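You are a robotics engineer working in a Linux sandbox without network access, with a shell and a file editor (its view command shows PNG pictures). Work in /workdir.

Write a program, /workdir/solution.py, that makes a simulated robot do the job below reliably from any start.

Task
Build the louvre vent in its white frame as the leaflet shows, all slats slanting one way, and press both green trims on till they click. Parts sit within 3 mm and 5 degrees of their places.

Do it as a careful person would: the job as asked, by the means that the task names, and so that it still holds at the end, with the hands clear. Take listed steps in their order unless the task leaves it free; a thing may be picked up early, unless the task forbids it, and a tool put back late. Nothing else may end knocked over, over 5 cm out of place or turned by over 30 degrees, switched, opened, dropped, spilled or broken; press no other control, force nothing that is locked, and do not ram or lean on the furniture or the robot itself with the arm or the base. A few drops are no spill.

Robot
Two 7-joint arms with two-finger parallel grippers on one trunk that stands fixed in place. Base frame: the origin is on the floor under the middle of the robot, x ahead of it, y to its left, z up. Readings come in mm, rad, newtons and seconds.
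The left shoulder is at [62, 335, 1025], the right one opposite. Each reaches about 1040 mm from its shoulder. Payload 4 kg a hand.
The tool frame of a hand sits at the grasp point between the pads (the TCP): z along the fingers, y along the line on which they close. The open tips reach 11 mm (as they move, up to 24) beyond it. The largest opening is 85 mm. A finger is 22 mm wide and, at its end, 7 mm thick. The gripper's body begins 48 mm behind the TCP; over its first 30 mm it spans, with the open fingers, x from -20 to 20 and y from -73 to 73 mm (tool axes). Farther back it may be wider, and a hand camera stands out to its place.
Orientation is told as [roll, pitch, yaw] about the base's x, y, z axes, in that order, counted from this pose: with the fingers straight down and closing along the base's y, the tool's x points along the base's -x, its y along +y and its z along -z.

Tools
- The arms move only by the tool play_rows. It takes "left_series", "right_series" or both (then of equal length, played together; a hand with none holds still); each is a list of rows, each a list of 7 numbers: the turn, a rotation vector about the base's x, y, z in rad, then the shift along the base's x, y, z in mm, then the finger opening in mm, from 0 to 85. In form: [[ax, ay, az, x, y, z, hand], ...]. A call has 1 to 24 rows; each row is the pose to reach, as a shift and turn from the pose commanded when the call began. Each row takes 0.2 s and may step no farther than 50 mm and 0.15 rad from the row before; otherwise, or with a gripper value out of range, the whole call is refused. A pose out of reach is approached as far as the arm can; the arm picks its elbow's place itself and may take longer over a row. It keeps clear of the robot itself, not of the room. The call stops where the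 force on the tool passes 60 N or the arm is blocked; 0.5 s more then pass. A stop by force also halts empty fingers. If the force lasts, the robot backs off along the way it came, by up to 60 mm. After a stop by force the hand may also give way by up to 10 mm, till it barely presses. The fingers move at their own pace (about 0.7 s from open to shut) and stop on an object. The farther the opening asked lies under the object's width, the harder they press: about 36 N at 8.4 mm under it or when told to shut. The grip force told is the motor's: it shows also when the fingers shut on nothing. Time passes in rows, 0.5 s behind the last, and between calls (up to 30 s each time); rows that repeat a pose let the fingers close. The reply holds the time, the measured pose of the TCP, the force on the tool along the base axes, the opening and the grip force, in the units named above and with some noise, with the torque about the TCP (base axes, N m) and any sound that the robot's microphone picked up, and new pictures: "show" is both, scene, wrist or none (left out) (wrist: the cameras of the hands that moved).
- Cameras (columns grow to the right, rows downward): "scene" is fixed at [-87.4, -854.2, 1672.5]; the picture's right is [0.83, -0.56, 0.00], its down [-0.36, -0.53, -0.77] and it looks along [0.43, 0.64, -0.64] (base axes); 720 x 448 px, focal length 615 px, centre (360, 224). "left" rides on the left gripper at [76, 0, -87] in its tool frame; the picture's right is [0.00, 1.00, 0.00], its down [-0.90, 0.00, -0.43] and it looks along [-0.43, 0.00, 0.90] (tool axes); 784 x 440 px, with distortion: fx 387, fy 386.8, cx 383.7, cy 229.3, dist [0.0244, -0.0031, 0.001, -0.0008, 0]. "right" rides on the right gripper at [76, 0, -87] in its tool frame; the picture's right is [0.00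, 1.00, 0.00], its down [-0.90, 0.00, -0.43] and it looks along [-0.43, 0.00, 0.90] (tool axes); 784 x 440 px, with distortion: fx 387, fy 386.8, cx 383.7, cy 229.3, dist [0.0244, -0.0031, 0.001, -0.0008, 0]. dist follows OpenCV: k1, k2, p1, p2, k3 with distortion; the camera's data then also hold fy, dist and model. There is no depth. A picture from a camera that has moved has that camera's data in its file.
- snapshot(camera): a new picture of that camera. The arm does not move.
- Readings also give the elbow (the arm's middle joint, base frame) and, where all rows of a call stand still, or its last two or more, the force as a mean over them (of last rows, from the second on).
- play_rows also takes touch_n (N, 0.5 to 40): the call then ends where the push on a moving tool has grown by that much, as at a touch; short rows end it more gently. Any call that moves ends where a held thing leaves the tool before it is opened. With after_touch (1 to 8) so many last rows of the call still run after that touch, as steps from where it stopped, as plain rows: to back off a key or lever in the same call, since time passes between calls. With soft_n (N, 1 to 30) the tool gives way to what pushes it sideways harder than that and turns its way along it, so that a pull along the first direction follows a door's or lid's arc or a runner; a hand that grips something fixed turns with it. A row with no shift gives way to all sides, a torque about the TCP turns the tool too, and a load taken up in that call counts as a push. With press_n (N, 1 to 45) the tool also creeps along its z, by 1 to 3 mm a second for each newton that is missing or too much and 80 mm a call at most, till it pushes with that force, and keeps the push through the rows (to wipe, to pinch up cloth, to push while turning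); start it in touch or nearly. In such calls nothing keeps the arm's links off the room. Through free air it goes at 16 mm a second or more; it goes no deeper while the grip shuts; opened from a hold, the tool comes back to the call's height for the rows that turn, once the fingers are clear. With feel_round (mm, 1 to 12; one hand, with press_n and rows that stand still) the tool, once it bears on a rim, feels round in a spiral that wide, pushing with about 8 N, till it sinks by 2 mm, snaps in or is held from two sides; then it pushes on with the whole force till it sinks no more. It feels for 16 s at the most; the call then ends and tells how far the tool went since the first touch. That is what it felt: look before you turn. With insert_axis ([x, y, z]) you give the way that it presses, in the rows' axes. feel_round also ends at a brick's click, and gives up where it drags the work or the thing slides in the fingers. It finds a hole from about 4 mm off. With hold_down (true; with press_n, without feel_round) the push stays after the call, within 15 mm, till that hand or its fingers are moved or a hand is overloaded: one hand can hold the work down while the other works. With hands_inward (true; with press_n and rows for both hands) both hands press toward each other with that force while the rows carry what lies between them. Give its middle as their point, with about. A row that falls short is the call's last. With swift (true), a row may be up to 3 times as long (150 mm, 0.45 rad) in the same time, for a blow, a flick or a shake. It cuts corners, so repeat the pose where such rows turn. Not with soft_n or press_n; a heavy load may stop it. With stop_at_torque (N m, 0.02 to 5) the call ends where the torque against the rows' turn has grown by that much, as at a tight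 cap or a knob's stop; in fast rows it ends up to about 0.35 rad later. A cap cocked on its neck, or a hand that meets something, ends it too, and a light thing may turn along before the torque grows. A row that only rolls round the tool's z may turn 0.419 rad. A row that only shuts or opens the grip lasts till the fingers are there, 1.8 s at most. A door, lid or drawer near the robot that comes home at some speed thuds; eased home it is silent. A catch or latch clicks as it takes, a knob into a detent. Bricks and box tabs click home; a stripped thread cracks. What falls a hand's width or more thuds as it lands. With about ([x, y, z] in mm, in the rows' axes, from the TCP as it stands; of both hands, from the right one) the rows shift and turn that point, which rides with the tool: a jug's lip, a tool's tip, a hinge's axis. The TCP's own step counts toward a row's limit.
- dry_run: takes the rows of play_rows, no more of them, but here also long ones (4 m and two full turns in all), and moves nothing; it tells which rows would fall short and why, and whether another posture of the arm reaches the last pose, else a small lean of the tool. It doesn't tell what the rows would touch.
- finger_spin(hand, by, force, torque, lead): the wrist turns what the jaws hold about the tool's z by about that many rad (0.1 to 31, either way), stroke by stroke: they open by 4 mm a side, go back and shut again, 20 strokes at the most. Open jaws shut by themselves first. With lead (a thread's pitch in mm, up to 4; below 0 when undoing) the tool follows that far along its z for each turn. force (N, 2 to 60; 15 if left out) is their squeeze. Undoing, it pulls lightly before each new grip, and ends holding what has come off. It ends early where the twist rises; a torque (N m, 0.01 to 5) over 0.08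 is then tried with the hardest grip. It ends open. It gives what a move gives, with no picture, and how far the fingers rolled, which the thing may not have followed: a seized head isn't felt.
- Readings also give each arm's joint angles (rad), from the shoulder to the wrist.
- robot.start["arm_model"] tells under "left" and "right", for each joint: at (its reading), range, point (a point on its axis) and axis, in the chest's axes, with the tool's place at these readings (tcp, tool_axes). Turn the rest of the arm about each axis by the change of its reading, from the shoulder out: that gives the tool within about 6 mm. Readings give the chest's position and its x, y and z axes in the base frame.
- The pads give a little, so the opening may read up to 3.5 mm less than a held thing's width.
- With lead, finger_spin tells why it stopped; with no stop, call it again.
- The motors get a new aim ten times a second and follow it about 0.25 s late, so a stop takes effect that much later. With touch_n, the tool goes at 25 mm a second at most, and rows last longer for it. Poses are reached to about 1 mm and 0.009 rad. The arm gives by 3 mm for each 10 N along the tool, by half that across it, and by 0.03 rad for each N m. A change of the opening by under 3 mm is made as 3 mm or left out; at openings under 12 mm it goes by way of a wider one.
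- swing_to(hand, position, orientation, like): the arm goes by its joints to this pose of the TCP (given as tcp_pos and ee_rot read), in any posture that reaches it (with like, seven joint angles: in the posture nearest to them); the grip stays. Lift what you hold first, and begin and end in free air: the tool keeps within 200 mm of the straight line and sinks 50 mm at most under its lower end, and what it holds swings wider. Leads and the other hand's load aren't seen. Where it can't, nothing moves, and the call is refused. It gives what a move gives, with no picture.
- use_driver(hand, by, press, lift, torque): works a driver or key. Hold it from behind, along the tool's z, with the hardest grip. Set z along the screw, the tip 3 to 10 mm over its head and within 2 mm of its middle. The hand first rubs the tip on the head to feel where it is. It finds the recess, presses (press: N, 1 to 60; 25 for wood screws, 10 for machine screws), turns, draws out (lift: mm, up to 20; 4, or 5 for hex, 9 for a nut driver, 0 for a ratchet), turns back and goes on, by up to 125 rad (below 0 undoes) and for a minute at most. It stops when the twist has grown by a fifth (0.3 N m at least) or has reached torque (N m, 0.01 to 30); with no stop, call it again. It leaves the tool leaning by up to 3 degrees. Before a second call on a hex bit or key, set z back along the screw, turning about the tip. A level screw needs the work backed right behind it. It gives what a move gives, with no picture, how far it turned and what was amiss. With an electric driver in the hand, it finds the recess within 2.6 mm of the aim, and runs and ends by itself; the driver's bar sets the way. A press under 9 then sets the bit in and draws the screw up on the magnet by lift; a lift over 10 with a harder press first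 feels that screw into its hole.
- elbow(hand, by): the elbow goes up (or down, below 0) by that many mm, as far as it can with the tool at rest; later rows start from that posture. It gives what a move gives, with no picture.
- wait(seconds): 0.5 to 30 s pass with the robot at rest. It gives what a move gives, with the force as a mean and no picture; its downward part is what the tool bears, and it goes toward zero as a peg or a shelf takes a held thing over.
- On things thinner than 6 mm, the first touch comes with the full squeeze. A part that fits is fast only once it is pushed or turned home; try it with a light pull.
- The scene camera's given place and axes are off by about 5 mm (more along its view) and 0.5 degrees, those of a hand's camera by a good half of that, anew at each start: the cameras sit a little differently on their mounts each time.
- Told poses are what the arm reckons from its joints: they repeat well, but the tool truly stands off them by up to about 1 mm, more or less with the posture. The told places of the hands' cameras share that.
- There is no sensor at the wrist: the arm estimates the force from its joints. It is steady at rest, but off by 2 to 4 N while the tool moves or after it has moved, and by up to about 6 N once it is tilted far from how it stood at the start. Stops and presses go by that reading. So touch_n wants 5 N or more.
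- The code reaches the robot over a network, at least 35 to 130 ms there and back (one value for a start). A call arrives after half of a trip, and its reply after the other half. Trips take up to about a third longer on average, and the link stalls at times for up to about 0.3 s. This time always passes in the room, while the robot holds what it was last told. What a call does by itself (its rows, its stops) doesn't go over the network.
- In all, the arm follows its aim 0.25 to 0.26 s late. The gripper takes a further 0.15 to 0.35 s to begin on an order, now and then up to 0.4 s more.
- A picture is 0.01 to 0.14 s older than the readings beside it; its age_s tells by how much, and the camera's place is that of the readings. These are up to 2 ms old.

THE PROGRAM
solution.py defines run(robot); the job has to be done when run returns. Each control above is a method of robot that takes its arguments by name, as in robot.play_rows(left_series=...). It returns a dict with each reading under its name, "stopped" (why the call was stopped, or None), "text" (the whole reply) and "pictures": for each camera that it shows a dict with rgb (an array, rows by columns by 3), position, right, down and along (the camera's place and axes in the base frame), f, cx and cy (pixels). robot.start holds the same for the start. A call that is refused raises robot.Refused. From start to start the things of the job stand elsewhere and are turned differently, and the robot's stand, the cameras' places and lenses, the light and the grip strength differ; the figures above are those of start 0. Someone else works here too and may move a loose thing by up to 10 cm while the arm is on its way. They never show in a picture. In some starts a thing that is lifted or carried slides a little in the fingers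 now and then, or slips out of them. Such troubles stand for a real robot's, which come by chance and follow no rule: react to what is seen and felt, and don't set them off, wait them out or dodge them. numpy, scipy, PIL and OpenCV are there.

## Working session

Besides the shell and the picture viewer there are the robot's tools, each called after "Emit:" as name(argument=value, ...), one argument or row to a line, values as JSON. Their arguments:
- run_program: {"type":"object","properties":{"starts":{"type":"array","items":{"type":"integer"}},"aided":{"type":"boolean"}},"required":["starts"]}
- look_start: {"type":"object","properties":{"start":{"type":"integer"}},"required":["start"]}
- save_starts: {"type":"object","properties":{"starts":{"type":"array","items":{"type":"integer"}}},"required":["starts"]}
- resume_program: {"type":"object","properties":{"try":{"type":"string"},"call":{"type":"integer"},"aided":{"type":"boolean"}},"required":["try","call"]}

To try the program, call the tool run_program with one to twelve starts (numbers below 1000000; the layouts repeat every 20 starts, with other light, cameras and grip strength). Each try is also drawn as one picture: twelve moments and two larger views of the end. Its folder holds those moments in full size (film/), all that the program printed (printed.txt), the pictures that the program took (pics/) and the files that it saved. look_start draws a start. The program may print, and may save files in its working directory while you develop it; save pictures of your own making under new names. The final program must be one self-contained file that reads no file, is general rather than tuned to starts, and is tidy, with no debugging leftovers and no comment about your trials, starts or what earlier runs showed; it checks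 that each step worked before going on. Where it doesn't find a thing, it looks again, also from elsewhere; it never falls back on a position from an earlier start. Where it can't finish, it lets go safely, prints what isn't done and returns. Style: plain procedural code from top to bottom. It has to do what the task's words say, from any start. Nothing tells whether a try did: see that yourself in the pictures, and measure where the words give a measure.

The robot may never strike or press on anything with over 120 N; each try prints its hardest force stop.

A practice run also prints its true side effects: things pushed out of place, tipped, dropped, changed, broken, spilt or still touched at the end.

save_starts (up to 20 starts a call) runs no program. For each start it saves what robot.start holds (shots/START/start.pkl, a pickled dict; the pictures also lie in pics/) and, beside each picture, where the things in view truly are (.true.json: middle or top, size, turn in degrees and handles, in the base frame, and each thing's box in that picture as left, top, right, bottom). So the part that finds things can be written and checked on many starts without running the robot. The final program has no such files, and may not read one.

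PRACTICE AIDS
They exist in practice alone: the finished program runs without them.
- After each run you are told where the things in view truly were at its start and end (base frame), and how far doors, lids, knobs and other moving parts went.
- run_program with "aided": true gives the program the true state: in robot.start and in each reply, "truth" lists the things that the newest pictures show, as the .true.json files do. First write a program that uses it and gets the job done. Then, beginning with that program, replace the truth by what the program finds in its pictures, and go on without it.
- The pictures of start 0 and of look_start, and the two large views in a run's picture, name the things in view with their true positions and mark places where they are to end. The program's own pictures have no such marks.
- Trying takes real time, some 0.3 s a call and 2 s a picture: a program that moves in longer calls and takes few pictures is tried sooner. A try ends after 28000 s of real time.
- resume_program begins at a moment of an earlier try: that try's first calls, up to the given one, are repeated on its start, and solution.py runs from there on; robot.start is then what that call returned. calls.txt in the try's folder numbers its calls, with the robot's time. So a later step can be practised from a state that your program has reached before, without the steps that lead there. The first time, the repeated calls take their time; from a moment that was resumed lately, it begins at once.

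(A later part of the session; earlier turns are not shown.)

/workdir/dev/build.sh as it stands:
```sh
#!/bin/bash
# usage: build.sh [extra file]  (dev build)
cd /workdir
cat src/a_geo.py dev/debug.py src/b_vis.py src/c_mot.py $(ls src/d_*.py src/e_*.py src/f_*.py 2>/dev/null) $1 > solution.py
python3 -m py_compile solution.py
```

```bash
cd /workdir && cat src/e_job.py; cat dev/lg dev/res.py dev/off.py dev/x_drops.py dev/t_plan.py
```

```text
# ---------------------------------------------------------------- taking a part

BITES = {"screen": (12.5,), "holder": (9.5, 9.5), "slat": (16.0, 8.0), "trim": (9.5, 9.5)}   # from the top, a side
ENTRY = {"screen": 33.0, "holder": 33.0, "slat": 27.0, "trim": 6.4}   # from first contact to the seat
HOVER = {"screen": 75.0, "holder": 75.0, "slat": 42.0, "trim": 20.0}
TAKERS = {"screen": ["frame"], "holder": ["frame"], "slat": ["holder far", "holder near"], "trim": ["frame"]}
CARRY_HEIGHT = 92.0


def face_of(kind, side):
    """The pose of the face that a hand comes from (0: the top, 90 or -90: a side), and its width."""
    lo, hi = SHAPES[kind]["boxes"][-1]
    width, height = (hi - lo)[[2, 0] if side else [0, 2]]
    return raised(pose((lo + hi) / 2, pitch=side), height / 2), width


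def grip_at(tips, yaw, bite, width):
    """The tool's pose with the shut fingertips sunk by the bite below a pose."""
    return raised(tips @ pose(yaw=yaw) @ FINGERS_DOWN, bite - tip_reach(width))


def surroundings(T, but=None):
    """Points on the known things near a pose."""
    points = np.concatenate([put(at, skin(form)) for form, at in known(but)])
    return points[norm(points - T[:3, 3], axis=1) < 210]


def room_below(tips, width, gap, points):
    """How far fingers that close from a gap to a width can sink below a pose till the hand touches."""
    across, along, up = put(inv(tips), points).T
    across, along, room = np.abs(across), np.abs(along), np.inf
    for k, (x, y, z) in enumerate(hand_boxes(gap)[:, 1] - (0, 0, tip_reach(gap))):
        below = (along < x + 1.5) & (across < y + 1.5) & (across > (width / 2 - 0.5 if k < 4 else -1))
        lowest = tips[2, 3] - np.abs(tips[2, :2]) @ (y, x) - tips[2, 2] * z
        room = min(room, -up[below].max(initial=-np.inf) - z, (lowest - table_height()) / tips[2, 2])
    return room


def handover_pose(giver, kind, side):
    """Where a part that is held by a side shows its top to the other hand."""
    x, _, z = placed["frame"][:3, 3]
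    T = pose((max(x - 150, 430), 0, z + 160), roll=45 * SIDE[giver]) @ pose(yaw=90)
    return T @ pose(yaw=0 if T[2, 0] * side > 0 else 180) @ inv(middle_of(kind))


def can_hand_over(hand, kind, along):
    return kind != "slat" or (hand == "left" and abs(along) > 14)


def plan_grip(name, goal, variety):
    """The easiest way to take a part as it lies, or None.

    It tells the hand, its pose in the part's axes, the side, the fingers' gap, whether they go down
    to a touch, and which way round the part is to end.
    """
    kind, T = kind_of(name), placed[name]
    points, reach, ways = surroundings(T, name), min(half_size(kind)[1] - 12, 100), []
    for side in (0, 90, -90)[:2 * len(BITES[kind]) - 1]:
        face, width = face_of(kind, side)
        twists = np.arange(-24, 25, 4) if side else (0, -12, 12, -24, 24)
        for along, lean, twist, spare in itertools.product(np.linspace(-reach, reach, 13), range(-30, 31, 10),
                                                           twists, (12, 6)):
            best_along = 36 if side else 0
            cost = abs(abs(along) - best_along) / 20 + abs(lean) / 8 + abs(twist) / 8 + (12 - spare) / 4 + abs(side) / 20
            if side or kind != "slat" or abs(along) < 28:
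                ways.append((cost + variety * DICE.random(), side, face, width, along, lean, twist, spare))
    best = None
    for cost, side, face, width, along, lean, twist, spare in sorted(ways, key=lambda way: way[0]):
        if best and cost + 1.5 > best["cost"]:
            break
        tips = face @ pose((0, along, 0), roll=lean, pitch=twist)
        if (T @ tips)[2, 2] < 0.68:
            continue
        full, slope = BITES[kind][bool(side)], np.sin(np.radians(abs(twist)))
        depth = min(full, SHAPES[kind]["boxes"][-1, 1, 0] * 2) if side else full
        span, low = width * np.cos(np.radians(twist)) + depth * slope, width / 2 * slope
        tips = tips @ pose((np.sign(twist) * depth * slope / 2, 0, -low))
        room = room_below(T @ tips, span, span + spare, points)
        if kind == "screen":
            room = min(room, 15 - (span + spare + 14) / 2 * slope - 11 * np.sin(np.radians(abs(lean))) - low)
        if room < (1.2 if side else 5):
            continue
        bite = min(full, room if room < 5 else room - 1.5)
        cost += (full - bite) / 4 + 2 * max(0.0, 3 - room)
        for hand, yaw, turn in itertools.product(OTHER, (90, 270), (0,) if side or kind == "holder" else (0, 180)):
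            grip, end, extra = grip_at(tips, yaw, bite, span), goal @ pose(yaw=turn), 0.0
            stops = [T @ grip, shifted(T @ grip, (0, 0, 90))]
            if not side:
                stops += [end @ grip, raised(end, HOVER[kind] + 20) @ grip]
                extra = 1000 * (kind == "slat" and hand == "left")
            elif can_hand_over(hand, kind, along):
                stops += [handover_pose(hand, kind, side) @ grip]
            else:
                extra = 6
            extra += 10 * sum(strain(hand, U) for U in stops) + 4 * (1 + stops[0][2, 2])
            extra += sum(norm(from_shoulder(hand, U)) / 400 - 0.3 * SIDE[hand] * U[1, 0] for U in stops[::2])
            if cost + extra < (best["cost"] if best else 60):
                best = {"cost": cost + extra, "hand": hand, "grip": grip, "side": side, "width": span,
                        "gap": span + spare, "touch": room < 5, "end": end}
                best["dbg"] = np.array([along, lean, twist, spare, room, bite, hand_yaw(T @ grip)])  #D
    log("  plan", name, best and (round(best["cost"], 1), best["hand"], best["side"], best["dbg"]))  #D
    return best


def holding(hand, width):
    return opening(hand) > 1 and abs(opening(hand) - width) < (2 if width < 5 else 5)


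def still_there(hand, name):
    """Whether a loose part lies between the open fingers as expected; notes where exactly."""
    kind, T = kind_of(name), placed[name]
    view, axes = look(hand), own_axes(inv(tool(hand)) @ T)
    U, match, _ = locate([view], SHAPES[kind], T, doubt_of(1, 1, 1, 0.5, 0.5, 0.5), known(name),
                         (axes[[0, 5]], axes[[1, 2]]), axes[:1])
    colour = colour_share(kind, [view], U, known(name))
    log("  still there", match, colour, offset(T, U))  #D
    if match > 0.6:
        placed[name] = T @ nudge(offset(T, U) * np.isin(range(6), axes[[0, 5]]))
    return match > 0.35 and colour > 0.5


def viewpoint(kind, at):
    """A pose behind a grip from which the camera sees a part's far end, or a slat's face."""
    back = max(75 if kind == "slat" else 95, (table_height() + 110 - at[2, 3]) / -at[2, 2])
    aside = (0, -35 * np.sign(at[0, 1] - at[2, 1]), -back) if kind == "slat" else (-25, 0, -back)
    return at @ pose(aside)


def close_on(name, plan):
    """Brings the open fingers over a part and shuts them. Returns whether they hold it."""
    hand, grip = plan["hand"], plan["grip"]
    go(hand, raised(placed[name] @ grip, -75), plan["gap"])
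    if go(hand, raised(placed[name] @ grip, -32), step=20) and still_there(hand, name):
        at = placed[name] @ grip
        if plan["touch"]:
            if go(hand, raised(at, -4), touch_n=8):
                go(hand, raised(at, 4), step=0.8, touch_n=5)
        else:
            go(hand, at, touch_n=8)
        log("  at grip", offset(at, tool(hand)), bot["read"][hand + "_force"])  #D
        if offset(at, tool(hand))[2] > -4 and still_there(hand, name):
            set_fingers(hand, 0)
            log("  gap", opening(hand), bot["read"][hand + "_gripper_force"], bot["read"][hand + "_force"])  #D
            if holding(hand, plan["width"]):
                plan["width"], plan["grip"] = opening(hand), inv(placed[name]) @ tool(hand)
                return True
            set_fingers(hand, plan["gap"])
    go(hand, raised(bot["aim"][hand], -75))
    return False


def pick(name, goal, variety):
    """Takes a loose part. Returns the plan by which it is held, or None."""
    kind = kind_of(name)
    for _ in range(3):
        plan = plan_grip(name, goal, variety)
        if plan is None:
            return None
        hand = plan["hand"]
        if kind == "slat" and placed[name][2, 2] > 0.99:
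            travel(OTHER[hand], lookout(OTHER[hand], kind, goal), 85)
        else:
            rest(OTHER[hand])
        travel(hand, viewpoint(kind, placed[name] @ plan["grip"]), max(60, plan["gap"]))
        match, T = refine(kind, [look(hand)], placed[name], known(name), (0,))
        moved = offset(placed[name], T)
        log("  near look", name, match, moved)  #D
        if match < 0.4:
            return None
        placed[name] = T
        if norm(moved) < 6:
            break
    return plan if close_on(name, plan) else None


def lowest_point(kind, T):
    return put(T, SHAPES[kind]["points"])[:, 2].min() - table_height()


def carry(kind, plan, T, height=CARRY_HEIGHT):
    """Moves the held part to a pose, but no lower than a height. Returns whether it is still held."""
    T = shifted(T, (0, 0, max(0.0, height - lowest_point(kind, T))))
    go(plan["hand"], T @ plan["grip"], step=22)
    return holding(plan["hand"], plan["width"])


def in_hand(plan):
    return tool(plan["hand"]) @ inv(plan["grip"])


def lift(kind, plan):
    """Draws the held part out from under whatever stands over it, then lifts it."""
    T = in_hand(plan)
    points = surroundings(T)
    points = points[~within(SHAPES[kind], T, points, -0.3)]
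    face = T @ face_of(kind, plan["side"])[0]
    ways = [np.array([0, 0, 30.0])] + [face[:3, :3] @ way for way in
                                       ((0, 0, 30), (28, 0, 5), (-28, 0, 5), (0, 40, 5), (0, -40, 5))]
    hits = [sum(within(SHAPES[kind], shifted(T, way * s), points, -0.3).sum() for s in np.arange(1, 11) / 10)
            + sum(within(SHAPES[kind], shifted(T, way + (0, 0, z)), points, -0.3).sum() for z in range(3, 45, 3))
            + 1000 * (way[2] < 0) + 5 * k for k, way in enumerate(ways)]
    log("  way out", hits)  #D
    arm_drop(plan["hand"], kind)  #D
    if np.argmin(hits):
        go(plan["hand"], shifted(T, ways[np.argmin(hits)]) @ plan["grip"], step=6, touch_n=12)
    return holding(plan["hand"], plan["width"]) and carry(kind, plan, in_hand(plan))


def let_go(plan):
    set_fingers(plan["hand"], plan["width"] + 12)
    go(plan["hand"], raised(bot["aim"][plan["hand"]], -50), step=20)


def lay_down(kind, plan):
    """Puts the held part on a free spot of the table between the frame and the robot."""
    hand, spots = plan["hand"], []
    face = face_of(kind, plan["side"])[0]
    points = surroundings(placed["frame"] @ pose((-150, 0, 0)))
    for x, y, yaw in itertools.product((-130, -160, -190), range(-60, 101, 20), (0, 180)):
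        T = placed["frame"] @ pose((x, y, 0), yaw=yaw) @ inv(face)
        T = shifted(T, (0, 0, -lowest_point(kind, T)))
        free = norm(np.maximum(np.abs(put(inv(T @ face), points)[:, :2]) - (0, half_size(kind)[1]), 0), axis=1).min()
        spots.append((5 * strain(hand, T @ plan["grip"]) - min(free, 75) / 10 + abs(T[1, 3] - 40) / 100, T))
    T = min(spots, key=lambda spot: spot[0])[1]
    log("  lay down", offset(placed["frame"], T))  #D
    if carry(kind, plan, in_hand(plan)) and carry(kind, plan, T) and carry(kind, plan, T, 25):
        go(hand, shifted(T, (0, 0, -2)) @ plan["grip"], step=3, touch_n=6)
    mislaid.append((kind, in_hand(plan)))
    let_go(plan)


def hand_over(kind, plan, goal):
    """Has the other hand take a part, that is held by a side, by its top. Returns its plan, or None."""
    giver, taker = plan["hand"], OTHER[plan["hand"]]
    if not carry(kind, plan, handover_pose(giver, kind, plan["side"])):
        return None
    T, held_at = in_hand(plan), plan["grip"][1, 3] + tip_reach(plan["width"]) * plan["grip"][1, 2]
    face, width = face_of(kind, 0)
    along = held_at - np.copysign(max(44 if kind == "slat" else 60, abs(held_at)), held_at)
    grip = grip_at(face @ pose((0, along, 0)), 90 if T[0, 1] > 0 else 270, BITES[kind][0], width)
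    if (T @ grip)[0, 0] < 0:
        grip = grip @ pose(yaw=180)
    travel(taker, raised(T @ grip, -130), 60)
    go(taker, viewpoint(kind, T @ grip))
    views = [look(giver), look(taker)]
    poses = jittered(np.tile(T @ middle_of(kind), (5000, 1, 1)), (4, 5, 4, 3, 14, 10))
    match, U = best_of(kind, views, known(), bred(kind, views, known(), poses), T)
    log("  in giver", match, offset(T, U))  #D
    note(kind, U, views)  #D
    if match < 0.35 or not holding(giver, plan["width"]) or norm(offset(T, U)) > 45:
        return None
    name = note_loose(kind, locate(views[1:], SHAPES[kind], U, doubt_of(1, 0.5, 0.5, 0.2, 0.5, 0.3), known())[0])
    ends = [goal @ pose(yaw=turn) for turn in ((0,) if kind == "holder" else (0, 180))]
    new = {"hand": taker, "grip": grip, "side": 0, "width": width, "gap": width + 22, "touch": False,
           "end": min(ends, key=lambda end: strain(taker, end @ grip) - 0.1 * SIDE[taker] * (end @ grip)[1, 0])}
    taken = close_on(name, new)
    del placed[name]
    if not taken:
        return None
    set_fingers(giver, plan["width"] + 20)
    go(giver, raised(bot["aim"][giver], -90))
    rest(giver)
    return new


# ---------------------------------------------------------------- fitting a part

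def lookout(hand, kind, goal):
    """Where a hand's camera sees both the frame and a part over its goal."""
    x, y, z = placed["frame"][:3, 3]
    if kind == "slat":
        spot = x, goal[1, 3] + 115 * SIDE[hand], z + 150
    else:
        spot = (x + goal[0, 3]) / 2, y + 200 * SIDE[hand], z + 200
    return pose(spot, yaw=-90 * SIDE[hand]) @ pose(pitch=-14) @ FINGERS_DOWN


def centred(grip):
    """A grip as it is once the pads have squared the part up between them."""
    pads = put(grip, (0, 0, 18))
    square = shifted(grip, -pads)
    turn = Rotation.align_vectors([[np.sign(grip[0, 1]), 0, 0]], [grip[:3, 1]])[0]
    return shifted(nudge(np.r_[0, 0, 0, turn.as_rotvec(degrees=True)]) @ square, pads * (0, 1, 1))


def measure(kind, plan):
    """Measures the held part against those that take it, in both hands' pictures, and corrects the grip.

    Returns whether the part was seen.
    """
    form, own, other = SHAPES[kind], look(plan["hand"]), look(OTHER[plan["hand"]])
    guess = own["tool"] @ inv(centred(plan["grip"]))
    fixed, more = anchored(own, guess, [(form, guess)], TAKERS[kind])
    other = anchored(other, guess, [(form, guess)], TAKERS[kind])[0]
    guess = fixed["pose"] @ inv(own["pose"]) @ guess
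    fits = []
    for slide, turn in ((0.7, 0.3), (2.5, 1.5), (7, 7)):
        T, _, doubt = locate([fixed, other], form, guess, doubt_of(0.2, slide, slide, turn, 0.3, 0.15), known(),
                             ([1, 2, 3], [1, 2, 3]))
        held = locate([fixed], form, T, doubt + doubt_of(0.1, 0.2, 0.2, 0.1, 0.1, 0.05), known(), (), (0,))[1]
        U, seen, left = locate([other], form, T, doubt + more + doubt_of(0.2, 0.2, 0.2, 0.1, 0.1, 0.1), known(), [[0, 5]])
        log("  held", kind, slide, held, seen, offset(guess, T), offset(T, U), np.sqrt(np.diag(left))[:3])  #D
        fits.append(((held + seen) / 2 - 0.01 * slide, U))
        if held > 0.6 and seen > 0.7:
            break
    match, T = max(fits, key=lambda fit: fit[0])
    note(kind, T, [fixed, other], guess=own["pose"] @ inv(fixed["pose"]) @ guess)  #D
    if match > 0.4:
        plan["grip"] = inv(T) @ own["tool"]
    return match > 0.4


def seated(hand, kind, goal):
    """The part's pose if the cameras see it sit in its place, else None."""
    hands = [OTHER[hand]] if kind == "slat" else [hand, OTHER[hand]]
    views = [anchored(look(h), goal, [(SHAPES[kind], goal)], TAKERS[kind])[0] for h in hands]
    T, match, doubt = locate(views, SHAPES[kind], goal, doubt_of(0.3 if kind == "slat" else 0.7, 0.7, 0.7, 0.3, 0.5, 0.3),
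                             known(), ([2, 3], [0, 5], [1, 2]), (2,) if kind == "slat" else (1, 2))
    log("  seated", kind, match, offset(goal, T), np.sqrt(np.diag(doubt))[:3])  #D
    note(kind, T, views)  #D
    return T if match > 0.4 and in_place(kind, T, goal) else None


def in_place(kind, T, goal):
    flips = [pose()] if kind == "holder" else [pose(), pose(yaw=180)]
    misses = [np.abs(offset(goal, T @ flip)) for flip in flips]
    return any((miss < (2, 2.5, 2.5, 1, 4, 1.5)).all() for miss in misses)


def fit(kind, plan):
    """Brings the held part into its place. Returns whether it is there."""
    hand, goal = plan["hand"], plan["end"]
    plan["grip"] = centred(plan["grip"])
    hover, here = raised(goal, HOVER[kind]), in_hand(plan)
    if kind == "slat" and abs(here[0, 1]) < 0.9:
        if not carry(kind, plan, pose(here[:3, 3], yaw=heading(goal[:, 1]) - 90)):
            return False
    if not carry(kind, plan, hover):
        return False
    for attempt in range(5):
        go(hand, hover @ plan["grip"], step=15)
        travel(OTHER[hand], lookout(OTHER[hand], kind, goal), 85)
        if not holding(hand, plan["width"]):
            return False
        if not measure(kind, plan):
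            continue
        aside = goal @ pose((-0.6 * np.sign(goal[2, 0]) * (kind == "slat"), 0, 0))
        go(hand, raised(aside, ENTRY[kind] + 4) @ plan["grip"], step=12)
        log("  before", offset(goal, in_hand(plan)), bot["read"][hand + "_force"])  #D
        if holding(hand, plan["width"]):
            go(hand, raised(goal, -2) @ plan["grip"], step=5, touch_n=7)
        log("  after", offset(goal, in_hand(plan)), bot["read"][hand + "_force"])  #D
        if not holding(hand, plan["width"]):
            return False
        if offset(goal, in_hand(plan))[2] < 2.5 and seated(hand, kind, goal) is not None:
            return True
    go(hand, hover @ plan["grip"], step=15)
    return False


def press_trim(trim):
    """Presses on a trim's middle with the shut fingers. Returns whether it clicked."""
    top = put(trim, (0, 0, 12))
    touches = {hand: raised(pose(top, yaw=-90 * SIDE[hand]) @ FINGERS_DOWN, -tip_reach(0)) for hand in OTHER}
    hand = min(OTHER, key=lambda h: 300 * strain(h, touches[h]) + norm((tool(h) - touches[h])[:3, 3]))
    touch, clicked = touches[hand], False
    rest(OTHER[hand])
    travel(hand, shifted(touch, (0, 0, 30)), 0)
    for force in (30, 40, 40):
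        go(hand, shifted(touch, (0, 0, 6)))
        reply = play(hand, [shifted(touch, (0, 0, -depth)) for depth in np.linspace(-4, 36, 21)], touch_n=force)
        clicked = any(sound in reply["text"] for sound in ("snap", "click"))
        log("  press", force, clicked, (tool(hand) - touch)[:3, 3], bot["read"][hand + "_force"], reply.get("heard"))  #D
        if clicked:
            break
    go(hand, shifted(touch, (0, 0, 60)))
    return clicked


# ---------------------------------------------------------------- the job

def slat_place(k):
    """Where a slat sits in slot k of both holders, as they stand."""
    seat = pose((0, FIRST_SLOT - SLOT_PITCH * k, 44), roll=SLANT) @ pose((0, -0.5, -SLOT_DEPTH), yaw=90)
    far, near = (placed[name][:3, 3] + placed[name][:3, :3] @ seat[:3, 3] for name in ("holder far", "holder near"))
    T = pose((far + near) / 2, yaw=heading(far - near))
    T[:3, :3] = T[:3, :3] @ seat[:3, :3]
    T[:3, 3] -= T[:3, 1] * ((T - placed["frame"])[:3, 3] @ placed["frame"][:3, 0]) * np.sign(T[0, 1])
    return T


def steps():
    """The parts in the leaflet's order, each with its place."""
    F = placed["frame"]
    yield "screen", F @ pose((0, 0, FLOOR))
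    yield "holder far", F @ pose((55, 0, FLOOR))
    yield "holder near", F @ pose((-55, 0, FLOOR))
    for k in range(8):
        yield f"slat {k + 1}", slat_place(k)
    yield "trim far", F @ pose((54.5, 0, POST_TOP + 1))
    yield "trim near", F @ pose((-54.5, 0, POST_TOP + 1))


def next_part(kind, goal):
    """The name of the loose part to use next, a mislaid one first; None if none is found."""
    for k in reversed(range(len(mislaid))):
        if mislaid[k][0] == kind:
            return find_again(*mislaid.pop(k))
    if not loose(kind):
        return find_again(kind, None)
    return min(loose(kind), key=lambda name: placed[name][0, 3] if kind == "slat" else norm((placed[name] - goal)[:3, 3]))


def put_in(source, goal, variety):
    """One attempt to bring a loose part to its place. Returns its pose there, or None."""
    kind = kind_of(source)
    plan = pick(source, goal, variety)
    last = placed.pop(source)
    if plan is None:
        mislaid.append((kind, last))
        return None
    if lift(kind, plan):
        if plan["side"] and can_hand_over(plan["hand"], kind, plan["grip"][1, 3]):
            plan = hand_over(kind, plan, goal) or plan
            if plan["side"]:
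                rest(OTHER[plan["hand"]])
        if not plan["side"] and fit(kind, plan):
            let_go(plan)
            T = seated(plan["hand"], kind, plan["end"])
            if T is None:
                mislaid.append((kind, goal))
            return T
    if holding(plan["hand"], plan["width"]):
        rest(OTHER[plan["hand"]])
        lay_down(kind, plan)
    else:
        log("  LOST", kind, offset(placed["frame"], in_hand(plan)))  #D
        mislaid.append((kind, in_hand(plan)))
        let_go(plan)
    return None


def install(name, goal):
    """Puts a part in its place, with new attempts after a miss or a drop. Returns whether it is there."""
    kind = kind_of(name)
    for attempt in range(8):
        source = next_part(kind, goal)
        if source is None:
            return False
        T = placed.pop(source) if in_place(kind, placed[source], goal) else put_in(source, goal, max(0, attempt - 1))
        if T is not None:
            placed[name] = T
            return kind != "trim" or press_trim(goal)
    return False


def run(robot):
    bot.update(robot=robot, read=dict(robot.start), grip={hand: 85 for hand in OTHER},
               mount={hand: MOUNT for hand in OTHER}, aim={})
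    resume() if RESUME else survey(find_frame())
    for name, place in itertools.islice(steps(), STOP):
        if name in placed:
            continue
        checkpoint(name)  #D
        log("STEP", name)  #D
        if not install(name, place):
            print("Not done:", name)
            break
    for hand in OTHER:
        rest(hand)
#!/bin/bash
# lg RUN [from-pattern] [exclude]
f=$(ls -d /workdir/runs/$1* | head -1)/log.txt
sed -n "/${2:-STEP}/,\$p" $f | grep -v "${3:-anchor\|refine}" | cut -c1-150
# res.py RUN STEP [STOP]: builds a solution that resumes there
import sys,glob,pickle,subprocess
d=glob.glob('/workdir/runs/'+sys.argv[1]+'*')[0]
b=open('%s/c_%s.pkl'%(d,sys.argv[2]),'rb').read()
open('/workdir/dev/x.py','w').write('RESUME=%r\nSTOP=%s\n'%(b,sys.argv[3] if len(sys.argv)>3 else 99))
subprocess.run(['/workdir/dev/build.sh','dev/x.py']); print(d.split('/')[-1],'call',pickle.loads(b)['calls'])
import sys,glob,json,time,pickle,os
sys.path.insert(0,'/workdir/dev')
from tools import stack, L
for _f in sorted(glob.glob('/workdir/src/[a-f]_*.py')): exec(compile(open(_f).read(),_f,'exec'))
np.set_printoptions(precision=2,suppress=True,linewidth=220)
def log(*a): print(*[("%.2f" % x if isinstance(x, (float, np.floating)) else x) for x in a])
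def V(run,n):
    d=glob.glob('/workdir/runs/'+run+'*')[0] if not os.path.isdir('/workdir/runs/'+run) else '/workdir/runs/'+run
    v=L('%s/v%03d.pkl'%(d,n)); rgb=cv2.imdecode(v['jpg'],1)[:,:,::-1]
    v['rgb']=rgb; v['image']=cv2.GaussianBlur(rgb.astype(np.float32),(0,0),0.6); return v
def draw(v,items=(),sc=1.0,gamma=0.7,others=()):
    im=cv2.resize((255*(v['rgb'][:,:,::-1]/255.)**gamma).astype(np.uint8),None,fx=sc,fy=sc,interpolation=cv2.INTER_CUBIC if sc>=1 else cv2.INTER_AREA)
    for f,T in items:
        P=f['points']; q,ok=pixels(v,T,P)
        ok&=~hidden(v,T,P,list(items)+list(others),-0.15)&~hidden(v,T,P,v['hands'],0.5)
        for p in q[ok]: cv2.circle(im,(int(((p[0]+.5)*sc-.5)*16),int(((p[1]+.5)*sc-.5)*16)),10,(0,0,255),-1,cv2.LINE_AA,4)
    cv2.putText(im,'%s %s call %s'%(v.get('id'),v.get('hand'),v.get('call')),(4,14),0,0.45,(0,255,255),1)
    return im
def sheet(ims,cols,name='m0.png'):
    ims=list(ims)
    cv2.imwrite('/workdir/'+name,stack([stack(ims[i:i+cols],1) for i in range(0,len(ims),cols)]))
def truth(s): return json.load(open(f'/workdir/shots/{s%20}/pics/000_scene.true.json'))['things']
def note(*a,**k): pass
def RD(run): return glob.glob('/workdir/runs/'+run+'*')[0] if not os.path.isdir('/workdir/runs/'+run) else '/workdir/runs/'+run
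def show_fit(run,n,sc=1.0):
    f=L('%s/f%03d.pkl'%(RD(run),n)); ims=[]
    for i,P in f['views']:
        v=V(run,i); v['pose']=P
        ims.append(draw(v,[(SHAPES[f['kind']],f['T']),(SHAPES['frame'],v['placed']['frame'])],sc,others=[(SHAPES[k.split()[0]],T) for k,T in v['placed'].items() if k!='frame']))
    return ims
if __name__=='__main__' and sys.argv[1]=='f':
    sc=float(sys.argv[3]); sheet(sum([show_fit(sys.argv[2],int(n),sc) for n in sys.argv[4:]],[]),max(1,int(1600/(784*sc))))
elif __name__=='__main__':
    run=sys.argv[1]; sc=float(sys.argv[2]); ns=[]
    for a in sys.argv[3:]:
        ns+=list(range(int(a.split('-')[0]),int(a.split('-')[-1])+1))
    sheet([draw(V(run,n),sc=sc) for n in ns],max(1,int(1600/(784*sc))))

def run(robot):
    bot.update(robot=robot, read=dict(robot.start), grip={hand: 85 for hand in OTHER}, mount={hand: MOUNT for hand in OTHER}, aim={})
    rng = np.random.default_rng(int(abs(robot.start["left_tcp_pos"][0] * 1000 + robot.start["pictures"]["left"]["rgb"].sum())))
    survey(find_frame())
    mode = rng.random() < 0.33
    first = rng.integers(0, 5)
    log("mode", mode, first)
    for name, goal in steps():
        kind = kind_of(name); log("STEP", name)
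        if kind == "slat" and mode: break
        drop = mode or kind == "trim" or (kind == "slat" and int(name[-1]) > first)
        if kind == "slat" and int(name[-1]) > first + 4: continue
        if not drop:
            if not install(name, goal): break
            continue
        if not loose(kind): continue
        source = min(loose(kind), key=lambda n: norm((placed[n] - goal)[:3, 3]) if kind != "slat" else placed[n][0, 3])
        held = pick(source, goal)
        if held is None: continue
        hand, grip, end = held
        here = tool(hand) @ inv(grip); hover = raised(end, HOVER[kind])
        gate = shifted(hover, (0, placed["frame"][1, 3] - 200 - hover[1, 3], 0))
        DROP.update(rows=int(rng.integers(2, 34 if kind == "slat" else 23)), hand=hand, kind=kind); log("drop at", DROP["rows"])
        for T in (here, gate, hover) if kind == "slat" else (here, hover):
            if not go(hand, shifted(T @ grip, (0, 0, max(0.0, table_height() + CARRY_HEIGHT - T[2, 3]))), step=22): break
        if holding(hand, kind): go(hand, hover @ grip, step=15)
        if holding(hand, kind): DROP["rows"] = 0; play(hand, [bot["aim"][hand]] * 2)
        last = tool(hand) @ inv(grip)
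        go(hand, shifted(tool(hand), (0, 0, 50)))
        rest(OTHER[hand])
        views = look_round(hand, (*last[:2, 3], table_height() + 25), 270)
        pickle.dump({"kind": kind, "last": last, "ids": [v["id"] for v in views], "truth": bot["read"].get("truth")}, open("d%03d.pkl" % views[0]["id"], "wb"))
    for hand in OTHER: rest(hand)
from dev.off import *
import dev.off as O
O.log=lambda *a: None if 'anchor' in a[0] or 'bred' in a[0] or 'fallen' in a[0] else log(*a)
store={}
cache=L('dev/found.pkl') if os.path.exists('dev/found.pkl') else {}
for p in sorted(glob.glob('runs/019*/d*.pkl')):
    r=p.split('/')[1]; d=L(p); vs=[V(r,i) for i in d['ids']]; placed.clear(); placed.update(vs[0]['placed']); bot['read']=vs[0]['read']; kind=d['kind']
    if p not in cache:
        prev={'%s loose f%d'%(k,i):T for i,(q,(k,m,T)) in enumerate(cache.items()) if q.split('/')[1]==r}
        placed.update(prev); vs=[anchored(v,placed['frame'])[0] for v in vs]
        cache[p]=(kind,*best_of(kind,vs,known(),bred(kind,vs,known(),scattered(kind,d['last']@middle_of(kind),35)),pose()))
        for k in prev: del placed[k]
        pickle.dump(cache,open('dev/found.pkl','wb'))
    _,m,T=cache[p]
    name=note_loose(kind,T); F=placed['frame']
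    goal=slat_place(4) if kind=='slat' else F@pose({'screen':(0,0,3),'holder':(55,0,3),'trim':(54,0,63)}[kind])
    t=time.time(); print(r[9:],d['ids'][0],'%.2f'%m,T[2,:3],end=' '); plan_grip(name,goal,0)
    if time.time()-t>6: print('   slow',time.time()-t)
```

```bash
cd /workdir && dev/build.sh && ls runs | tail -30
```

```text
011_start0
012_start0
013_start0
014_start0
015_start0
016_start0
017_start1
017_start2
017_start3
017_start4
018_start11
018_start13
018_start14
018_start15
018_start16
018_start18
018_start19
018_start5
018_start6
018_start7
018_start8
018_start9
019_start0
019_start1
019_start10
019_start12
019_start16
019_start2
019_start3
019_start4
```

Emit:
run_program(
  starts=[2,9,13,10,11,12],
)

```text
start 2: the program ran to its end; ended at 660 s after 363 calls; force stops 0; side effects: none; picture: runs/020_start2/film.png
truly, at the start (base frame, mm): insect screen middle [531.0, 285.0, 749.0], turned -3.0 degrees; slat holder middle [436.0, -53.0, 762.0], turned -82.0 degrees; slat holder middle [374.0, -37.0, 762.0], turned -93.0 degrees; louvre slat middle [399.0, -332.0, 769.0], turned 0.0 degrees; louvre slat middle [433.0, -332.0, 769.0], turned 0.0 degrees; louvre slat middle [467.0, -332.0, 769.0], turned 0.0 degrees; louvre slat middle [501.0, -332.0, 769.0], turned 0.0 degrees; louvre slat middle [535.0, -332.0, 769.0], turned 0.0 degrees; louvre slat middle [569.0, -332.0, 769.0], turned 0.0 degrees; louvre slat middle [603.0, -332.0, 769.0], turned 0.0 degrees; louvre slat middle [637.0, -332.0, 769.0], turned 0.0 degrees; cover trim middle [550.0, 167.0, 746.0], turned 1.0 degrees; cover trim middle [491.0, -229.0, 746.0], turned 3.0 degrees; louvre frame middle [558.0, -30.0, 775.0], turned -90.0 degrees
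truly, at the end (base frame, mm): insect screen middle [558.0, -30.0, 752.0], turned -90.0 degrees; slat holder middle [613.0, -29.0, 765.0], turned -90.0 degrees; slat holder middle [504.0, -29.0, 765.0], turned -90.0 degrees; louvre slat middle [558.0, 82.0, 782.0], turned 90.0 degrees; louvre slat middle [559.0, 50.0, 782.0], turned 90.0 degrees; louvre slat middle [558.0, 18.0, 782.0], turned 90.0 degrees; louvre slat middle [559.0, -14.0, 782.0], turned 90.0 degrees; louvre slat middle [559.0, -46.0, 782.0], turned 90.0 degrees; louvre slat middle [559.0, -78.0, 782.0], turned 90.0 degrees; louvre slat middle [559.0, -110.0, 782.0], turned 90.0 degrees; louvre slat middle [559.0, -142.0, 782.0], turned 90.0 degrees; cover trim middle [613.0, -30.0, 809.0], turned 90.0 degrees; cover trim middle [504.0, -30.0, 809.0], turned 90.0 degrees; louvre frame middle [558.0, -30.0, 775.0], turned -90.0 degrees

start 9: the program ran to its end; ended at 584 s after 326 calls; force stops 0; side effects: none; picture: runs/020_start9/film.png
truly, at the start (base frame, mm): insect screen middle [551.0, 267.0, 749.0], turned -10.0 degrees; slat holder middle [330.0, -40.0, 762.0], turned 94.0 degrees; slat holder middle [385.0, -41.0, 762.0], turned -87.0 degrees; louvre slat middle [349.0, -332.0, 769.0], turned 0.0 degrees; louvre slat middle [383.0, -332.0, 769.0], turned 0.0 degrees; louvre slat middle [417.0, -332.0, 769.0], turned 0.0 degrees; louvre slat middle [451.0, -332.0, 769.0], turned 0.0 degrees; louvre slat middle [485.0, -332.0, 769.0], turned 0.0 degrees; louvre slat middle [519.0, -332.0, 769.0], turned 0.0 degrees; louvre slat middle [553.0, -332.0, 769.0], turned 0.0 degrees; louvre slat middle [587.0, -332.0, 769.0], turned 0.0 degrees; cover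 trim middle [468.0, 172.0, 746.0], turned 0.0 degrees; cover trim middle [432.0, -241.0, 746.0], turned -1.0 degrees; louvre frame middle [508.0, -30.0, 775.0], turned -90.0 degrees; louvre leaflet middle [745.0, -63.0, 873.0], turned -90.0 degrees
truly, at the end (base frame, mm): insect screen middle [508.0, -30.0, 752.0], turned -90.0 degrees; slat holder middle [453.0, -29.0, 765.0], turned -90.0 degrees; slat holder middle [563.0, -29.0, 765.0], turned -90.0 degrees; louvre slat middle [508.0, 82.0, 782.0], turned 90.0 degrees; louvre slat middle [508.0, 50.0, 782.0], turned 90.0 degrees; louvre slat middle [508.0, 18.0, 782.0], turned 90.0 degrees; louvre slat middle [508.0, -14.0, 782.0], turned 90.0 degrees; louvre slat middle [508.0, -46.0, 782.0], turned 90.0 degrees; louvre slat middle [508.0, -78.0, 782.0], turned 90.0 degrees; louvre slat middle [508.0, -110.0, 782.0], turned 90.0 degrees; louvre slat middle [509.0, -142.0, 782.0], turned 90.0 degrees; cover trim middle [563.0, -30.0, 809.0], turned 90.0 degrees; cover trim middle [454.0, -30.0, 809.0], turned 90.0 degrees; louvre leaflet middle [745.0, -63.0, 873.0], turned -90.0 degrees; louvre frame middle [508.0, -30.0, 775.0], turned -90.0 degrees

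start 13: the program ran to its end; ended at 600 s after 335 calls; force stops 0; side effects: none; picture: runs/020_start13/film.png
truly, at the start (base frame, mm): insect screen middle [475.0, 287.0, 749.0], turned -7.0 degrees; slat holder middle [349.0, -39.0, 762.0], turned -82.0 degrees; slat holder middle [423.0, -24.0, 762.0], turned -91.0 degrees; louvre slat middle [399.0, -332.0, 769.0], turned 0.0 degrees; louvre slat middle [433.0, -332.0, 769.0], turned 0.0 degrees; louvre slat middle [467.0, -332.0, 769.0], turned 0.0 degrees; louvre slat middle [501.0, -332.0, 769.0], turned 0.0 degrees; louvre slat middle [535.0, -332.0, 769.0], turned 0.0 degrees; louvre slat middle [569.0, -332.0, 769.0], turned 0.0 degrees; louvre slat middle [603.0, -332.0, 769.0], turned 0.0 degrees; louvre slat middle [637.0, -332.0, 769.0], turned 0.0 degrees; cover trim middle [565.0, 174.0, 746.0], turned -6.0 degrees; cover trim middle [490.0, -242.0, 746.0], turned 0.0 degrees; louvre frame middle [558.0, -30.0, 775.0], turned -90.0 degrees
truly, at the end (base frame, mm): insect screen middle [558.0, -30.0, 752.0], turned -90.0 degrees; slat holder middle [504.0, -29.0, 765.0], turned -90.0 degrees; slat holder middle [614.0, -29.0, 765.0], turned -90.0 degrees; louvre slat middle [558.0, 82.0, 782.0], turned 90.0 degrees; louvre slat middle [559.0, 50.0, 782.0], turned 90.0 degrees; louvre slat middle [558.0, 18.0, 782.0], turned 90.0 degrees; louvre slat middle [558.0, -14.0, 782.0], turned 90.0 degrees; louvre slat middle [559.0, -46.0, 782.0], turned 90.0 degrees; louvre slat middle [558.0, -78.0, 782.0], turned 90.0 degrees; louvre slat middle [558.0, -110.0, 782.0], turned 90.0 degrees; louvre slat middle [559.0, -142.0, 782.0], turned 90.0 degrees; cover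 trim middle [613.0, -30.0, 809.0], turned 90.0 degrees; cover trim middle [504.0, -30.0, 809.0], turned -90.0 degrees; louvre frame middle [558.0, -30.0, 775.0], turned -90.0 degrees

start 10: the program ran to its end; ended at 770 s after 406 calls; force stops 0; side effects: none; picture: runs/020_start10/film.png
truly, at the start (base frame, mm): insect screen middle [544.0, 292.0, 749.0], turned 8.0 degrees; slat holder middle [403.0, -27.0, 762.0], turned -90.0 degrees; slat holder middle [443.0, -34.0, 762.0], turned -91.0 degrees; louvre slat middle [399.0, -332.0, 769.0], turned 0.0 degrees; louvre slat middle [433.0, -332.0, 769.0], turned 0.0 degrees; louvre slat middle [467.0, -332.0, 769.0], turned 0.0 degrees; louvre slat middle [501.0, -332.0, 769.0], turned 0.0 degrees; louvre slat middle [535.0, -332.0, 769.0], turned 0.0 degrees; louvre slat middle [569.0, -332.0, 769.0], turned 0.0 degrees; louvre slat middle [603.0, -332.0, 769.0], turned 0.0 degrees; louvre slat middle [637.0, -332.0, 769.0], turned 0.0 degrees; cover trim middle [530.0, 200.0, 746.0], turned 0.0 degrees; cover trim middle [488.0, -240.0, 746.0], turned 0.0 degrees; louvre frame middle [558.0, -30.0, 775.0], turned -90.0 degrees
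truly, at the end (base frame, mm): insect screen middle [558.0, -30.0, 752.0], turned -90.0 degrees; slat holder middle [502.0, -29.0, 765.0], turned -90.0 degrees; slat holder middle [613.0, -29.0, 765.0], turned -90.0 degrees; louvre slat middle [559.0, 83.0, 782.0], turned 90.0 degrees; louvre slat middle [559.0, 51.0, 782.0], turned 90.0 degrees; louvre slat middle [558.0, 19.0, 782.0], turned 90.0 degrees; louvre slat middle [559.0, -13.0, 782.0], turned 90.0 degrees; louvre slat middle [559.0, -45.0, 782.0], turned 90.0 degrees; louvre slat middle [559.0, -77.0, 782.0], turned 90.0 degrees; louvre slat middle [559.0, -109.0, 782.0], turned 90.0 degrees; louvre slat middle [559.0, -141.0, 782.0], turned 90.0 degrees; cover trim middle [503.0, -30.0, 809.0], turned -90.0 degrees; cover trim middle [612.0, -29.0, 809.0], turned -90.0 degrees; louvre frame middle [558.0, -30.0, 775.0], turned -90.0 degrees; louvre leaflet middle [798.0, -93.0, 873.0], turned -90.0 degrees

start 11: the program ran to its end; ended at 1699 s after 926 calls; force stops 0; side effects: none; picture: runs/020_start11/film.png
truly, at the start (base frame, mm): insect screen middle [498.0, 333.0, 749.0], turned -8.0 degrees; slat holder middle [405.0, 41.0, 762.0], turned -97.0 degrees; slat holder middle [484.0, 28.0, 762.0], turned -82.0 degrees; louvre slat middle [449.0, -282.0, 769.0], turned 0.0 degrees; louvre slat middle [483.0, -282.0, 769.0], turned 0.0 degrees; louvre slat middle [517.0, -282.0, 769.0], turned 0.0 degrees; louvre slat middle [551.0, -282.0, 769.0], turned 0.0 degrees; louvre slat middle [585.0, -282.0, 769.0], turned 0.0 degrees; louvre slat middle [619.0, -282.0, 769.0], turned 0.0 degrees; louvre slat middle [653.0, -282.0, 769.0], turned 0.0 degrees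; louvre slat middle [687.0, -282.0, 769.0], turned 0.0 degrees; cover trim middle [541.0, 225.0, 746.0], turned -1.0 degrees; cover trim middle [541.0, -170.0, 746.0], turned -1.0 degrees; louvre frame middle [608.0, 20.0, 775.0], turned -90.0 degrees
truly, at the end (base frame, mm): insect screen middle [608.0, 22.0, 752.0], turned 90.0 degrees; slat holder middle [419.0, 39.0, 762.0], turned 90.0 degrees; slat holder middle [663.0, 22.0, 765.0], turned -90.0 degrees; louvre slat middle [449.0, -282.0, 769.0], turned 0.0 degrees; louvre slat middle [483.0, -282.0, 769.0], turned 0.0 degrees; louvre slat middle [517.0, -282.0, 769.0], turned 0.0 degrees; louvre slat middle [551.0, -282.0, 769.0], turned 0.0 degrees; louvre slat middle [585.0, -282.0, 769.0], turned 0.0 degrees; louvre slat middle [619.0, -282.0, 769.0], turned 0.0 degrees; louvre slat middle [653.0, -282.0, 769.0], turned 0.0 degrees; louvre slat middle [687.0, -282.0, 769.0], turned 0.0 degrees; cover trim middle [541.0, 225.0, 746.0], turned -1.0 degrees; cover trim middle [541.0, -170.0, 746.0], turned -1.0 degrees
Not done: holder near

start 12: the program ran to its end; ended at 577 s after 318 calls; force stops 0; side effects: none; picture: runs/020_start12/film.png
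truly, at the start (base frame, mm): insect screen middle [606.0, 236.0, 749.0], turned 2.0 degrees; slat holder middle [418.0, -83.0, 762.0], turned -94.0 degrees; slat holder middle [494.0, -89.0, 762.0], turned -92.0 degrees; louvre slat middle [449.0, -382.0, 769.0], turned 0.0 degrees; louvre slat middle [483.0, -382.0, 769.0], turned 0.0 degrees; louvre slat middle [517.0, -382.0, 769.0], turned 0.0 degrees; louvre slat middle [551.0, -382.0, 769.0], turned 0.0 degrees; louvre slat middle [585.0, -382.0, 769.0], turned 0.0 degrees; louvre slat middle [619.0, -382.0, 769.0], turned 0.0 degrees; louvre slat middle [653.0, -382.0, 769.0], turned 0.0 degrees; louvre slat middle [687.0, -382.0, 769.0], turned 0.0 degrees; cover trim middle [573.0, 124.0, 746.0], turned -2.0 degrees; cover trim middle [577.0, -284.0, 746.0], turned -1.0 degrees; louvre frame middle [608.0, -80.0, 775.0], turned -90.0 degrees
truly, at the end (base frame, mm): insect screen middle [608.0, -81.0, 752.0], turned 90.0 degrees; slat holder middle [553.0, -79.0, 765.0], turned -90.0 degrees; slat holder middle [664.0, -79.0, 765.0], turned -90.0 degrees; louvre slat middle [609.0, 32.0, 782.0], turned 90.0 degrees; louvre slat middle [608.0, 0.0, 782.0], turned 90.0 degrees; louvre slat middle [608.0, -32.0, 782.0], turned 90.0 degrees; louvre slat middle [608.0, -64.0, 782.0], turned 90.0 degrees; louvre slat middle [608.0, -96.0, 782.0], turned 90.0 degrees; louvre slat middle [609.0, -128.0, 782.0], turned 90.0 degrees; louvre slat middle [608.0, -160.0, 782.0], turned 90.0 degrees; louvre slat middle [609.0, -192.0, 782.0], turned 90.0 degrees; cover trim middle [554.0, -80.0, 809.0], turned -90.0 degrees; cover trim middle [663.0, -80.0, 809.0], turned -90.0 degrees; louvre frame middle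 [608.0, -80.0, 775.0], turned -90.0 degrees
```

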